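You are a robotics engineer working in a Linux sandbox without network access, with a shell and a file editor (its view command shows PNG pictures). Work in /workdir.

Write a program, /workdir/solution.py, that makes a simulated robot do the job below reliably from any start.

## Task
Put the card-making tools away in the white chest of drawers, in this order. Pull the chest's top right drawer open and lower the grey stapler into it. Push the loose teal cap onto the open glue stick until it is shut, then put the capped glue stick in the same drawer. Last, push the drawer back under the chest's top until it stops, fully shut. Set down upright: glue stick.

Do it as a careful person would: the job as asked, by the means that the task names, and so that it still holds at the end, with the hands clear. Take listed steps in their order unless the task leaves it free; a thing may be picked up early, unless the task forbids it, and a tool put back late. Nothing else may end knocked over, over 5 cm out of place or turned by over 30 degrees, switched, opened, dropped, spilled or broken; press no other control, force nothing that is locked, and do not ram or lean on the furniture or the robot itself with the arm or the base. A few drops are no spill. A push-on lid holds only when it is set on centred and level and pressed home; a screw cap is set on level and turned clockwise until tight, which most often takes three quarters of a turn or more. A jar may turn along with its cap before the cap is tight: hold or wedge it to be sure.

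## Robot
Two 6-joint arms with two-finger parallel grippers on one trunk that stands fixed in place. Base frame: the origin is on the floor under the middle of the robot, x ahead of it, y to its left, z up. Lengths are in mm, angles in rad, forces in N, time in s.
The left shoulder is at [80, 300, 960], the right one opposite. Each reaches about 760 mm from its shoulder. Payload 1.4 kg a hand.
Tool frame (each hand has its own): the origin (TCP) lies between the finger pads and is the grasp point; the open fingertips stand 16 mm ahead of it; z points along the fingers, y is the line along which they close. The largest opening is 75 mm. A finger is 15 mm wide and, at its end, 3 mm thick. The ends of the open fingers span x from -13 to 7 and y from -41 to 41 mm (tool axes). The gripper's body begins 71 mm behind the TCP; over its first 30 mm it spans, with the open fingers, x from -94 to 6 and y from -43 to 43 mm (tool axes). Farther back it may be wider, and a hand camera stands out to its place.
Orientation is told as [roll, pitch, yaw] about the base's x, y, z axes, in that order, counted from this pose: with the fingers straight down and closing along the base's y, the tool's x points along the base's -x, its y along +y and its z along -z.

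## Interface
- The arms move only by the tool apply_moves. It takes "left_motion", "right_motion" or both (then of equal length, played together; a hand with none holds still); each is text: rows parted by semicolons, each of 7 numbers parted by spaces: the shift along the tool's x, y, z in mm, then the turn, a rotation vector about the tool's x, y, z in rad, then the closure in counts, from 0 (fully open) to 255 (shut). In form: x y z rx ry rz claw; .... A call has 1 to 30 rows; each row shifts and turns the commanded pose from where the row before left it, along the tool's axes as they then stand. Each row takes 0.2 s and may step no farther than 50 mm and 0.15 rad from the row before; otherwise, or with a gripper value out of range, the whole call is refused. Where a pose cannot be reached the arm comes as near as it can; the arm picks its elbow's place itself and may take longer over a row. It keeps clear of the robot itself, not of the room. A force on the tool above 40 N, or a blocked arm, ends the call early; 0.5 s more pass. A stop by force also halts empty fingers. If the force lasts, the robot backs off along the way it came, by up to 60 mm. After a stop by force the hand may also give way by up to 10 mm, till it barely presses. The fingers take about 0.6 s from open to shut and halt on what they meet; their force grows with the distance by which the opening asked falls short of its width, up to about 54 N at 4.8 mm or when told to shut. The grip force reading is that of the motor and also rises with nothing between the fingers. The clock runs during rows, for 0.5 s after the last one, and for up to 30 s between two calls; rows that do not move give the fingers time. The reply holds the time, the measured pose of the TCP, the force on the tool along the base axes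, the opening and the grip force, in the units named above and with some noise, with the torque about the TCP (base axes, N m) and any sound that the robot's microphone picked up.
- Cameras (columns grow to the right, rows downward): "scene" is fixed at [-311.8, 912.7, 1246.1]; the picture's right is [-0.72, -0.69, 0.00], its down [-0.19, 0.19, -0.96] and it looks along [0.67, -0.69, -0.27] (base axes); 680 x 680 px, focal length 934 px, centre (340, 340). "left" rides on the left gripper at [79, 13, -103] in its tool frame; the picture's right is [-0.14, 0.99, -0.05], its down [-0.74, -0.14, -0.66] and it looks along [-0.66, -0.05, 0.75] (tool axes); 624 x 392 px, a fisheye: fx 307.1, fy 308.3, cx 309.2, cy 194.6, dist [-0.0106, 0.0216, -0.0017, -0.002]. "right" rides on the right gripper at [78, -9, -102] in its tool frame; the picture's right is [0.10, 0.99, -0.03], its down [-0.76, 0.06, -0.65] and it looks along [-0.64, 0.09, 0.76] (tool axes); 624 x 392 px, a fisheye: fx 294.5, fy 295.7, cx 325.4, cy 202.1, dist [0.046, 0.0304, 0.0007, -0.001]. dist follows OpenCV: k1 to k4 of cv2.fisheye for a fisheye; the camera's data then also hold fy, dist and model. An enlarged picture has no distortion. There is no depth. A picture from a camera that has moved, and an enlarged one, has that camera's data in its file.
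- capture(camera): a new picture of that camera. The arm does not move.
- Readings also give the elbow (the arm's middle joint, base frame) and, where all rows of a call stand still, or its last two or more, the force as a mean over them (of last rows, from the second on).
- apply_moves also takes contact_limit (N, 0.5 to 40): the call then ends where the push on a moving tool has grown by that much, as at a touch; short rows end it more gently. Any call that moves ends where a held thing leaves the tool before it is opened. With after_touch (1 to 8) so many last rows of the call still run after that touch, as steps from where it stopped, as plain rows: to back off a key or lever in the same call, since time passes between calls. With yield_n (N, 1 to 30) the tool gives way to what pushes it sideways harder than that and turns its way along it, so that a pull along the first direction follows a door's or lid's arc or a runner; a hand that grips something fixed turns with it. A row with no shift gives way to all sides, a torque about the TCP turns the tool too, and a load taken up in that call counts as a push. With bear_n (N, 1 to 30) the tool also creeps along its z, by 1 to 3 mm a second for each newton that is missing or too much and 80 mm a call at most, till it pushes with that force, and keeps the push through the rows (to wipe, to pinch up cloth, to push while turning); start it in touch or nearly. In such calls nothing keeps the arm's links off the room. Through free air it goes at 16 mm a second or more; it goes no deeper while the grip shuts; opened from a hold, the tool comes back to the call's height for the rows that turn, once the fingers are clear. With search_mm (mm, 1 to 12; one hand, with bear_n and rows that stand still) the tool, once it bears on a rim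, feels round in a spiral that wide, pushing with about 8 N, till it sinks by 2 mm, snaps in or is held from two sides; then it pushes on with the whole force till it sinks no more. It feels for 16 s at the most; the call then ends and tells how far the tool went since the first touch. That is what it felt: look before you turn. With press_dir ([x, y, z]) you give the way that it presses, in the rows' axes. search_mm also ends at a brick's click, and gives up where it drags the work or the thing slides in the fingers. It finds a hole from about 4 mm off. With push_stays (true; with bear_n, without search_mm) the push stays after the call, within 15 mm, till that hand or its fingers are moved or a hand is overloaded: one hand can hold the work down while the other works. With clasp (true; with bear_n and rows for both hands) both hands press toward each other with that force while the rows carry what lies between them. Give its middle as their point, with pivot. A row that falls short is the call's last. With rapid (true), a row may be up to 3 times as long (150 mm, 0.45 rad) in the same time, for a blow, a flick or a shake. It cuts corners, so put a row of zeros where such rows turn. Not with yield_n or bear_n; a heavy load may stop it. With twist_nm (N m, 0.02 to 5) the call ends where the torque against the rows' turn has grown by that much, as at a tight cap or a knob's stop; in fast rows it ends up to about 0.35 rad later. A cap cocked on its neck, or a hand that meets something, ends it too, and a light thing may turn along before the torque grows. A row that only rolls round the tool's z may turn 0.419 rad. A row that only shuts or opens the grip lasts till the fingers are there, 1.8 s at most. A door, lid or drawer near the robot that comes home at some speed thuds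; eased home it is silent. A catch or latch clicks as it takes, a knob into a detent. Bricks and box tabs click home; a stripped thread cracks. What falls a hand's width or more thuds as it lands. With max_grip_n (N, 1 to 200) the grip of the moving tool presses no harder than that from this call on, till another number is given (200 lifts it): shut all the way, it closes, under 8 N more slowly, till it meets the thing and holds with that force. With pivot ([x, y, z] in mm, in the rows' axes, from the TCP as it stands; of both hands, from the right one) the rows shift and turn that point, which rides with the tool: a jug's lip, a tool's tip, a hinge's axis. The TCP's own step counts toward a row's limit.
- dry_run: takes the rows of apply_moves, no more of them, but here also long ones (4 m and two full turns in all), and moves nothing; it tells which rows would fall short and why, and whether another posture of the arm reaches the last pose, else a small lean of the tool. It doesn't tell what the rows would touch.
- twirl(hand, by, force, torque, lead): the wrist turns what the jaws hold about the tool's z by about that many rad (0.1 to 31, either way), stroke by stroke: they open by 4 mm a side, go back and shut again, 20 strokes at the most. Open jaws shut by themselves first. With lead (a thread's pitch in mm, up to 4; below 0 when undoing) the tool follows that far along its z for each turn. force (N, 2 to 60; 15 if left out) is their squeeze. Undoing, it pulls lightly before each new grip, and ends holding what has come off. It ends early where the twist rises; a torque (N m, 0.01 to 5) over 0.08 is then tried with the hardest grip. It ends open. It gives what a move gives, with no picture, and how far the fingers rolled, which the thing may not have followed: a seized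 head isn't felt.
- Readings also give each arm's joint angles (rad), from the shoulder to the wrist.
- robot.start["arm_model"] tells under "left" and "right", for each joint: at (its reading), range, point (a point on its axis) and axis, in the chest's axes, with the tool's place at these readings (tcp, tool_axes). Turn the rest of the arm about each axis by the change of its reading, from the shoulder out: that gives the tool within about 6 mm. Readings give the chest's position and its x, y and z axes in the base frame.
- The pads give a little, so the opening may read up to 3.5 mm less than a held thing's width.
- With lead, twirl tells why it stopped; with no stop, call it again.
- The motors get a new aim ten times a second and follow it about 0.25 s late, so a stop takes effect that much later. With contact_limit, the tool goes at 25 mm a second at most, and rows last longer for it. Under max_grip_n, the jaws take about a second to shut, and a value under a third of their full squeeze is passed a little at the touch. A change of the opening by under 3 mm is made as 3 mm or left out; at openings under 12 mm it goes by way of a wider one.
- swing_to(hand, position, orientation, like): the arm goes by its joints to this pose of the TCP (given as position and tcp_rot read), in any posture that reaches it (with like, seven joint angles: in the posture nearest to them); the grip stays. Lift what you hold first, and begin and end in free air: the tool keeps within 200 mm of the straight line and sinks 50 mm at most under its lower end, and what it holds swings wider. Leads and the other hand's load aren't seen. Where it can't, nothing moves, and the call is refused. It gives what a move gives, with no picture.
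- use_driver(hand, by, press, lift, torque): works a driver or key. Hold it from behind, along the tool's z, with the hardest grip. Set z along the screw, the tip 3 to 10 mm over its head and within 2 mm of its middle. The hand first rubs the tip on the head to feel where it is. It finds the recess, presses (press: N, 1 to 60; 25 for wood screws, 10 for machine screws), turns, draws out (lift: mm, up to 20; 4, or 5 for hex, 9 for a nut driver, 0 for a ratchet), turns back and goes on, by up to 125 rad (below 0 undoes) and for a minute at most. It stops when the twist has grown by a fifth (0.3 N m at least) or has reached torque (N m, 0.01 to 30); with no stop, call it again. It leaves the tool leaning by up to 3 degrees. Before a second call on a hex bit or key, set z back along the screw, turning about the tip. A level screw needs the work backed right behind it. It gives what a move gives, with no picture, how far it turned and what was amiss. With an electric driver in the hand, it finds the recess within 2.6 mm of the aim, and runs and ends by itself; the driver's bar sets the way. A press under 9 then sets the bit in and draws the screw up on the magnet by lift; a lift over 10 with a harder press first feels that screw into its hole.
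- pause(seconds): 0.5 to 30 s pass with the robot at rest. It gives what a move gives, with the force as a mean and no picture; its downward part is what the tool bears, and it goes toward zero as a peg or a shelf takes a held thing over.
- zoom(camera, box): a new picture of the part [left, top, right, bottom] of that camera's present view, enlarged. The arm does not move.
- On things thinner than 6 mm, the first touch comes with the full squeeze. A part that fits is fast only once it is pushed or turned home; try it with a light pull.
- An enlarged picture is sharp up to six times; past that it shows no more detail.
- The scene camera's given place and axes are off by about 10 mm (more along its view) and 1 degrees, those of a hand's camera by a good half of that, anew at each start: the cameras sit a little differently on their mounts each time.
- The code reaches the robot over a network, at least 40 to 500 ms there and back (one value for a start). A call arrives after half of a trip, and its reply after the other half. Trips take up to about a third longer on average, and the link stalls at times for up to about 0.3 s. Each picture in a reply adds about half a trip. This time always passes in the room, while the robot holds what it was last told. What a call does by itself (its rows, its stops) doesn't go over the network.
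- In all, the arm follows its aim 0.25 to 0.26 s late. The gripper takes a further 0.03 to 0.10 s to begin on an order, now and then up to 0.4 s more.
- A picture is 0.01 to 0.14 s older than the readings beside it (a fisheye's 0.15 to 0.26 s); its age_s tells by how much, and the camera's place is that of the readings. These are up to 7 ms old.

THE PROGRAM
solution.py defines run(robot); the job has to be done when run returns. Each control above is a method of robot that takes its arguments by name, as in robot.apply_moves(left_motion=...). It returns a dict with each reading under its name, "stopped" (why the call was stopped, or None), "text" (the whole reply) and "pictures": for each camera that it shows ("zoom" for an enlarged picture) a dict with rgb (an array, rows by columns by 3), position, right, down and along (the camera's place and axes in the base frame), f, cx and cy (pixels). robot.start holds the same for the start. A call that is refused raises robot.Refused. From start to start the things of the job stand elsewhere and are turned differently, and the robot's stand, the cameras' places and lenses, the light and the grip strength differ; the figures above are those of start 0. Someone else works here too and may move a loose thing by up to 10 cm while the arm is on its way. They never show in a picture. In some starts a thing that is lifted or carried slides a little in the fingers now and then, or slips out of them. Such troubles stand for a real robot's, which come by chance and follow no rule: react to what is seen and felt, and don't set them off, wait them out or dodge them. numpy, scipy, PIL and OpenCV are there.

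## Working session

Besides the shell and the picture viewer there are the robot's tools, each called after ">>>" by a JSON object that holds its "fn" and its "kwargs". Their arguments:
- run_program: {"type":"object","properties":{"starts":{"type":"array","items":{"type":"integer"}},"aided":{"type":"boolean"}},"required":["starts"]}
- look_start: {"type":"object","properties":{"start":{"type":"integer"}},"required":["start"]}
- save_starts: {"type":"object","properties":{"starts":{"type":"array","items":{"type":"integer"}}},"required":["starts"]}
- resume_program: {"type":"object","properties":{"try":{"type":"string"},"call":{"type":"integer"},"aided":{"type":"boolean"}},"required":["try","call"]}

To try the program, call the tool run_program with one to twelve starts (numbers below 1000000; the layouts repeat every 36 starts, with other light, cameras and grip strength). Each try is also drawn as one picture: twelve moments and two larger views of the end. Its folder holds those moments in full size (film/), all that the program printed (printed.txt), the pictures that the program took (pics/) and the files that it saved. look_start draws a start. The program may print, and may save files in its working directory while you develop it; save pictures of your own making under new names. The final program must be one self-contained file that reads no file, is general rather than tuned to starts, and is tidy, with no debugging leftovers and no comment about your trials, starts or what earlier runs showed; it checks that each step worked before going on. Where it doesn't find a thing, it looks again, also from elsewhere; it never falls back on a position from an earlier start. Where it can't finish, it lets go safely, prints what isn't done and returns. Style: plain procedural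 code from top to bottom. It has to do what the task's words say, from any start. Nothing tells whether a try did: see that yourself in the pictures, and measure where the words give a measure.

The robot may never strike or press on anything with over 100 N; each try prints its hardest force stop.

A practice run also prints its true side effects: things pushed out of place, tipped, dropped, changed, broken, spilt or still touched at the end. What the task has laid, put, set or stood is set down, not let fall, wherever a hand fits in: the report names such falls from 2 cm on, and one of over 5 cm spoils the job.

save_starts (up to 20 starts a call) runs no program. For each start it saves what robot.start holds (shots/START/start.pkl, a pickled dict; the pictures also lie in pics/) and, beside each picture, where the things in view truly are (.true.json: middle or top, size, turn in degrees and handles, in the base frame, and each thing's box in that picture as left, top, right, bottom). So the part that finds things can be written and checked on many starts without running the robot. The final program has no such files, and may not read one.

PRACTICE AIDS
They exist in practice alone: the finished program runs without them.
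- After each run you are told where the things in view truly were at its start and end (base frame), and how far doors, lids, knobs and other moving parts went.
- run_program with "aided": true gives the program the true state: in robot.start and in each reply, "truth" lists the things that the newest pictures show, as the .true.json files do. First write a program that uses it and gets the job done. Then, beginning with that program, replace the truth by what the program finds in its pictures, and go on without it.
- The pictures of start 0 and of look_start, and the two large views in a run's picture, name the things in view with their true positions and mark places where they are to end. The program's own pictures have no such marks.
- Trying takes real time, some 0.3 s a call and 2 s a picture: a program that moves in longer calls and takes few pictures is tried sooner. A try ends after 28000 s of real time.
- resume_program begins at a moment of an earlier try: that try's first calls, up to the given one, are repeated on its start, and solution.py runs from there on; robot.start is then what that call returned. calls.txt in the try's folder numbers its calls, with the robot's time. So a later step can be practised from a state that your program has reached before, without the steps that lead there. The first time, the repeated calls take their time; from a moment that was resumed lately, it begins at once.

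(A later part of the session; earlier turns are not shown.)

```bash
cd /workdir && cat src/e_job.py src/d_plan.py
```

```text
# ---------------------------------------------------------------- looking round

# Hand poses for a look round: reach from the arm's base, height, tilt, spin and lean.
SURVEY = [(270, 1040, 0.25, 0, 0), (320, 1120, 0.5, 0.3, 0), (230, 1015, 0.15, -0.35, 0.2), (310, 1050, 0.35, -0.7, -0.15),
          (270, 1070, 0.3, 0, -0.35), (220, 1020, 0.25, 0.6, 0), (310, 1080, 0.4, 0.5, 0.35), (260, 1015, 0.15, 0, 0.3),
          (280, 1110, 0.45, -0.4, 0.1), (300, 1020, 0.3, -0.6, 0), (270, 1030, 0.2, 0, 0), (310, 1070, 0.4, -0.2, 0.4)]


def likely_sides(robot):
    """Both arms' names; first that of the arm beside which the scene camera shows more teal."""
    picture = robot.start['pictures']['scene']
    view = SimpleNamespace(rgb=picture['rgb'], dist=None, focal=np.full(2, picture['f']),
                           centre=np.array([picture['cx'], picture['cy']]))
    add_colour_maps(view, white_of(view.rgb))
    teal = view.teal > 0.2
    rays = sight_lines(view, np.argwhere(teal)[:, ::-1]) @ camera_axes(picture).T
    points = picture['position'] + rays * (860 - picture['position'][2]) / np.minimum(rays[:, 2:], -0.001)
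    near = (np.abs(points[:, 1]) > 300) & (np.hypot(points[:, 0] - 60, np.abs(points[:, 1]) - 300) < 850)
    vote = (np.sign(points[:, 1]) * (view.teal[teal] - 0.2))[near].sum()
    return ['left', 'right'] if vote >= 0 else ['right', 'left']


def raise_hand(arm, height, tilt):
    """Lift the hand and draw it in toward its shoulder."""
    place = forward(arm, arm.goal)[0]
    angle = azimuth(arm, place)
    if place[2] < 950:
        glide(arm, np.r_[place[:2], 975], attitude(angle, 0.3), 20)
    glide(arm, arm.points[0] * [1, 1, 0] + 245 * level(angle) + height * UP, attitude(angle, tilt), 20)


def look_round(arm, shift):
    """Take pictures from varied poses over this arm's side."""
    raise_hand(arm, 1015, 0.4)
    views = []
    angles = np.linspace(1.35, -0.15, len(SURVEY)) if arm.side == 'left' else np.linspace(0, -1.35, len(SURVEY))
    for angle, (reach, height, tilt, spin, lean) in zip(angles + shift, SURVEY):
        place = arm.points[0] * [1, 1, 0] + reach * level(angle) + height * UP
        follow(arm, between(arm, arm.goal, inverse(arm, place, attitude(angle, tilt, spin, lean))[0]), rest=2)
        views.append(look(arm))
    return views


def look_at(job, point, back=125, turns=(-0.5, 0.5), best_tilt=0.2):
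    """Views of a point, with the fingers about back mm from it and the hand turned by about each of the angles."""
    arm, views = job.arm, []
    skew, tilt, away = choices(np.arange(-1.5, 1.51, 0.25), np.arange(-0.3, 1.01, 0.1), [back, back + 40, back + 90])
    tools = attitude(azimuth(arm, point) + skew, tilt)
    places = point + 30 * tools[..., 0] - away[:, None] * tools[..., 2]
    costs = strain(arm, obstacles(job), places[:, None], tools[:, None], 75) + np.abs(tilt - best_tilt) + (away - back) / 200
    if reading(arm, 'grip_width') < 70:
        grip(arm, 75)
    for wanted in turns:
        best = cheapest(costs + 2 * np.abs(skew - wanted), 'look')
        travel(job, places[best], tools[best])
        views.append(look(arm))
    return views


def sight(job, name, views, floor):
    """Find a thing among the places of floor and note where it is. True if it is found."""
    if name == 'stapler':
        found = find_stapler(views, floor)
        if found is not None:
            job.things[name] = SimpleNamespace(bands=None, foot=found[:3], yaw=found[3])
    else:
        found = find_round(views, BANDS[name], floor, job.sizes)
        if found is not None:
            job.things[name] = SimpleNamespace(bands=BANDS[name], foot=found[:3], size=found[3])
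    return found is not None


CAPPED = 'capped glue stick'
BANDS = {'glue stick': OPEN_STICK, 'cap': CAP, CAPPED: SHUT_STICK}


def locate(job, name):
    """Look afresh for a thing on the top: where it last was, then all along the top. Notes others that have moved, too."""
    spots = [(job.things[name].foot + 25 * UP, 125)] if name in job.things else []
    spots += [(in_room(job.chest, [x, 110, 25]), 190) for x in (-240, -80, 120)]
    for point, back in spots:
        views, known = look_at(job, point, back), dict(job.things)
        seen = [other for other in job.on_top if sight(job, other, views, top_grid(job.chest))]
        for other, thing in known.items():
            if other != name and np.linalg.norm(job.things[other].foot - thing.foot) < 15:
                job.things[other] = thing
        if name in seen:
            return job.things[name]
    raise Failed(f'the {name} is not to be seen')


def survey(job):
    """Choose the arm, calibrate it, and find the chest, its handle and the things on it."""
    arms = [new_arm(job.robot, side) for side in likely_sides(job.robot)]
    for (job.arm, job.idle_arm), shift in ((arms, 0), (arms, 0.25), (arms[::-1], 0)):
        arm = job.arm
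        views = look_round(arm, shift)
        agree = calibrate(arm, views)
        arm.goal = arm.told + arm.offsets - arm.lead
        job.chest = find_chest(arm, views) if agree else None
        if job.chest and [name for name in ('glue stick', 'cap') if sight(job, name, views, top_grid(job.chest) + 3 * UP)]:
            break
    else:
        raise Failed('the chest is not to be seen')
    job.chest.origin[2] = np.mean([thing.foot[2] for thing in job.things.values()])
    sight(job, 'stapler', views, top_grid(job.chest))
    job.handle = in_room(job.chest, HANDLE)
    job.opened = drawer_opening(views, job.chest, job.handle, 0) or 0.0
    job.survey = views
    raise_hand(job.idle_arm, 1140, 0.9)
    return True


# ---------------------------------------------------------------- the drawer

WIDE_OPEN = 240.0


def on_drawer(job, touch, opened, back=0.0, up=0.0):
    """The hand's pose at the drawer. touch: the TCP's place from the bar, the tilt, the slants when shut and open."""
    place, tilt, slant, last_slant = touch
    tool = job.chest.axes @ attitude(0.0, tilt, 0.0, slant + (last_slant - slant) * opened / WIDE_OPEN)
    return bar_at(job, opened) + place @ job.chest.axes.T - back * tool[..., 2] + up * UP, tool


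def strain_on_drawer(job, touch, stages, opening):
    places, tools = (np.stack(part, 1) for part in zip(*[on_drawer(job, touch, *stage) for stage in stages]))
    return strain(job.arm, obstacles(job, but=['drawer']), places, tools, opening)


def slide_drawer(job, touch, goal, most):
    """Move the drawer in short steps, pushing as much harder as the hand lags, till it is there or resists with most N."""
    arm, outward = job.arm, -job.chest.axes[:, 1]
    way, force = np.sign(goal - job.opened), 0.0
    for _ in range(50):
        job.opened = (pose_now(arm)[0] - on_drawer(job, touch, 0.0)[0]) @ outward
        note('slide', force, job.opened, miss(arm) @ job.chest.axes, reading(arm, 'ft_force') @ job.chest.axes, reading(arm, 'grip_width'), truly(job, 'top right craft chest drawer'))  # DEV
        if way * (goal - job.opened) < 2 or max(force, -way * reading(arm, 'ft_force') @ outward) >= most:
            break
        force = max(force + np.clip(0.2 * way * miss(arm) @ outward - 0.3, -3, 3), 0)
        pace = 20 if way > 0 or job.opened > 40 else 8
        ahead = job.opened + way * min(pace, abs(goal - job.opened) + 3)
        glide(arm, *on_drawer(job, touch, ahead), 0.35 * pace, push=way * force * outward)
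    relax(arm)


def measure_drawer(job):
    """See how far the drawer is open: from near where its bar should be, else from farther off."""
    for back, turns in ((110, (-0.5, 0.5)), (200, (-0.5, 0.5)), (260, (-1, 0, 1))):
        opened = drawer_opening(look_at(job, bar_at(job, job.opened), back, turns), job.chest, job.handle, job.opened)
        if opened is not None:
            job.opened = opened
            return
    raise Failed("the drawer's handle is not to be seen")


def pull_drawer(job):
    """Take the bar from the side, the fingers slanted toward the chest, and pull as far as the arm has room."""
    arm = job.arm
    aside, tilt, slant, goal = choices([0, 35], np.arange(-0.4, 0.75, 0.1), np.arange(0.6, 1.25, 0.1), WIDE_OPEN - np.arange(0, 111, 10))
    touch = np.outer(aside, [1, 0, 0]) + [0, -2, 2], tilt, slant, slant
    stages = [(job.opened, 32), (job.opened,), (goal / 2,), (goal,), (goal, 32), (goal, 32, 60), (goal, 32, 120)]
    costs = 2 * strain_on_drawer(job, touch, stages, 34) + np.abs(slant - 1.1) / 3 + np.abs(tilt) / 3 + aside / 300
    best = cheapest(costs - goal / 200 - (goal > WIDE_OPEN - 25) / 2, 'pull the drawer')
    touch = [part[best] for part in touch]
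    note('pull', costs[best], *touch, goal[best])  # DEV
    grip(arm, 34)
    travel(job, *on_drawer(job, touch, job.opened, 32))
    glide(arm, *on_drawer(job, touch, job.opened), 8)
    settle(arm)
    if 6 < grip(arm, 0) < 20:
        slide_drawer(job, touch, goal[best], 34)
    grip(arm, 34)
    glide(arm, *on_drawer(job, touch, job.opened, 32))
    glide(arm, *on_drawer(job, touch, job.opened, 32, 120 * (job.opened > 100)))


def shove_drawer(job, goal, most):
    """Move the drawer with the shut fingers: inward by its face, outward by the back of its front."""
    arm, way = job.arm, np.sign(goal - job.opened)
    aside, tilt = choices(np.arange(-100, 101, 20), np.arange(-0.4, 0.85, 0.1))
    place, slants, away = ([0, 20, 50], (1.0, 0.45), (30, 0)) if way < 0 else ([0, 76, 50], (-0.1, -0.1), (0, 75))
    touch = np.outer(aside, [1, 0, 0]) + place, tilt, *slants
    first, last = np.array([job.opened, max(goal, 0)]) - 14 * way
    stages = [(first, 0, 75), (first,), ((first + last) / 2,), (max(goal, 0) + 10,), (last, *away)]
    best = cheapest(strain_on_drawer(job, touch, stages, 0) + np.abs(aside) / 200 + np.abs(tilt) / 2, 'move the drawer')
    touch = touch[0][best], tilt[best], *slants
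    note('shove', *touch, strain_on_drawer(job, (touch[0][None], tilt[best:best + 1], *slants), stages, 0))  # DEV
    grip(arm, 0)
    travel(job, *on_drawer(job, touch, first, *((0, 75) if job.opened > 80 else away)))
    glide(arm, *on_drawer(job, touch, first))
    slide_drawer(job, touch, goal, most)
    glide(arm, *on_drawer(job, touch, job.opened - 20 * way))
    glide(arm, *on_drawer(job, touch, job.opened - 20 * way, *away))


def open_drawer(job):
    if job.opened < 110:
        pull_drawer(job)
    if 110 <= job.opened < WIDE_OPEN - 35:
        measure_drawer(job)
        shove_drawer(job, WIDE_OPEN - 25, 30)
    measure_drawer(job)
    return job.opened > WIDE_OPEN - 45


def shut_drawer(job):
    try:
        shove_drawer(job, -30, min(22 + 6 * job.mishaps, 34))
    except NoRoom:
        shove_drawer(job, 0.7 * job.opened, 30)
    measure_drawer(job)
    return job.opened < 5


# ---------------------------------------------------------------- keeping clear

# Balls that cover the hand: x, y, z in tool axes and radius. A finger's y counts from its pad.
FINGER_BALLS = np.array([[0, 0, 10, 7], [-3, 2, -2, 9], [-4, 6, -18, 11], [-25, 4, -22, 9], [-6, 9, -36, 14],
                         [-40, 6, -40, 11], [-7, 13, -55, 16], [-45, 8, -56, 13], [-80, 4, -58, 13]])
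BODY_BALLS = np.array([[x, y, -86, 22] for x in (-13, -44, -75) for y in (-24, 0, 24)] + [
    [-44, 0, -125, 33], [-44, 0, -166, 40], [15, 0, -123, 12], [50, 0, -123, 14], [98, 0, -123, 30]])

# The top right drawer, from the middle of its bar, in the chest's axes: bar, front, walls and floor.
DRAWER_FLOOR = -50.0
DRAWER = [([-86, -7, -7], [86, 35, 7]), ([-177, 35, -84], [177, 55, 84]), ([-147, 55, -70], [147, 67, 57]),
          ([-147, 55, -70], [-134, 420, 57]), ([134, 55, -70], [147, 420, 57]), ([-147, 55, -70], [147, 420, DRAWER_FLOOR])]


def block(origin, axes, low, high, rounding=0.0):
    low, high = np.array(low, float), np.array(high, float)
    return origin + axes @ (low + high) / 2, axes, (high - low) / 2 - rounding, rounding


def height_of(thing):
    return STAPLER[2] if thing.bands is None else thing.bands[-1][1] * thing.size


def block_of(thing):
    if thing.bands is None:
        return block(thing.foot, about(2, thing.yaw), STAPLER * [-0.5, -0.5, 0], STAPLER * [0.5, 0.5, 1])
    radius = 0.152 * thing.size
    return block(thing.foot, np.eye(3), [-radius, -radius, -9], [radius, radius, height_of(thing) + 6], radius)


def obstacles(job, but=()):
    """Blocks that the arm keeps off: its stand, the other hand, the chest and the space round it, the things."""
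    chest = job.chest
    around = [([-370, 0, -25], [370, 900, 0]), ([-270, -34, -116], [-88, 0, -98]), ([-270, -34, -900], [270, 0, -270]),
              ([378, -900, -900], [900, 900, 900]), ([-900, -900, -900], [-385, 900, -50]),
              ([-900, 10, -900], [-400, 900, 115]), ([-900, 155, 345], [900, 900, 900])]
    around += [([-365, 8, -900], [365, 900, 0])] * ('drawer' not in but)
    blocks = [block(np.zeros(3), np.eye(3), [-150, -460, 845], [145, 460, 895]),
              block(*forward(job.idle_arm, job.idle_arm.goal)[:2], [-125, -75, -260], [150, 75, 45], 50)]
    blocks += [block(chest.origin, chest.axes, *corners) for corners in around + job.clutter]
    blocks += [block(bar_at(job, job.opened), chest.axes, *corners) for corners in DRAWER if 'drawer' not in but]
    return blocks + [block_of(thing) for name, thing in job.things.items() if name not in but]


def bar_at(job, opened):
    return job.handle - np.multiply.outer(opened, job.chest.axes[:, 1])


def gap_to(blocks, points):
    """The distance from each point to the nearest block; below 0 inside one."""
    flat = points.reshape(-1, 3).T.astype(np.float32)
    gaps = np.full(flat.shape[1], np.inf, np.float32)
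    for middle, axes, half, rounding in blocks:
        beyond = np.abs(np.float32(axes.T) @ flat - np.float32(middle @ axes)[:, None]) - np.float32(half)[:, None]
        gaps = np.minimum(gaps, np.sqrt((np.maximum(beyond, 0) ** 2).sum(0)) + np.minimum(beyond.max(0), 0) - float(rounding))
    return gaps.reshape(points.shape[:-1])


def clearance(arm, blocks, joints, opening, load=(), low=0.0):
    """The least gap between the blocks and the arm with its load (balls), for joint angles of any leading shape.

    The fingertips and the load may come nearer by low to what is under them.
    """
    fingers = np.repeat(FINGER_BALLS + [0, opening / 2, 0, 0], 2, axis=0)
    fingers[::2, 1] *= -1
    balls = np.vstack([*load, fingers, BODY_BALLS])
    tcp, tool, points, _ = forward(arm, joints)
    hand = tcp[..., None, :] + balls[:, :3] @ tool.swapaxes(-1, -2)
    hand[..., :len(load) + 4, 2] += low
    forearm = np.linspace(points[..., 2, :], points[..., 3, :], 6, axis=-2)
    links = np.concatenate([forearm, points[..., 4:5, :]], -2)
    return np.minimum((gap_to(blocks, hand) - balls[:, 3]).min(-1), gap_to(blocks, links).min(-1) - 45)


def strain(arm, blocks, places, tools, opening, **held):
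    """How hard each set of poses (along the last leading axis) is to take: 0 at ease, 1 barely, inf not at all."""
    joints, spare = inverse(arm, places, tools)
    gap = clearance(arm, blocks, joints, opening, **held)
    lacks = np.maximum([(0.3 - spare.min(-1)) / 0.25, (24 - gap.min(-1)) / 20], 0)
    return np.where(lacks.max(0) > 1, np.inf, (lacks ** 2).sum(0))


def cheapest(costs, what):
    if not np.isfinite(costs).any():
        raise NoRoom(f'the arm has no room to {what}')
    return costs.argmin()


def clear_way(arm, blocks, end, opening):
    """Joint angles from where the arm is to end, by way of as many random postures as it takes to keep clear."""
    ends = np.array([arm.goal, end])
    tightest = clearance(arm, blocks, ends, opening) - 3

    def is_clear(joints, margin):
        away = np.linalg.norm(joints[:, None] - ends, axis=2)
        return clearance(arm, blocks, joints, opening) >= np.minimum((tightest + 2 * margin * away).min(1), margin)

    random = np.random.default_rng(0)
    for margin in (30, 18, 8):
        scatter = random.normal(size=(500, 6)) * random.uniform(0.03, 0.6, (500, 1))
        postures = np.linspace(*ends, 5)[random.choice([0, 0, 1, 2, 3, 4, 4], 500)] + scatter
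        postures = np.clip(postures, arm.limits[0] + [0, 0, ELBOW_STRAIGHT, 0, 0, 0] + 0.08, arm.limits[1] - 0.08)
        postures = np.vstack([ends, postures[is_clear(postures, margin)]])
        lengths = np.linalg.norm(postures[:, None] - postures, axis=2) ** 1.3 + 0.05
        lengths[0, 1] = lengths[1, 0] = 0.01
        for _ in range(150):
            onward = dijkstra(lengths, indices=1, return_predecessors=True)[1]
            legs, at = [], 0
            while onward[at] >= 0:
                legs.append(between(arm, postures[at], postures[onward[at]], 20))
                if not is_clear(legs[-1], margin).all():
                    lengths[at, onward[at]] = lengths[onward[at], at] = np.inf
                    break
                at = onward[at]
            if at == 1:
                return np.vstack(legs)
    raise NoRoom('there is no clear way for the arm')


def travel(job, place, tool):
    """Take the empty hand to a pose."""
    arm = job.arm
    end, spare = inverse(arm, place, tool)
    if spare < 0:
        raise Failed('a place is out of reach')
    follow(arm, clear_way(arm, obstacles(job), end, float(reading(arm, 'grip_width'))), rest=2)


def azimuth(arm, place):
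    return np.arctan2(place[..., 1] - arm.points[0, 1], place[..., 0] - arm.points[0, 0])


def level(angle):
    return np.stack([np.cos(angle), np.sin(angle), np.zeros_like(angle)], -1)


def choices(*spans):
    return grid(*spans).reshape(-1, len(spans)).T
```

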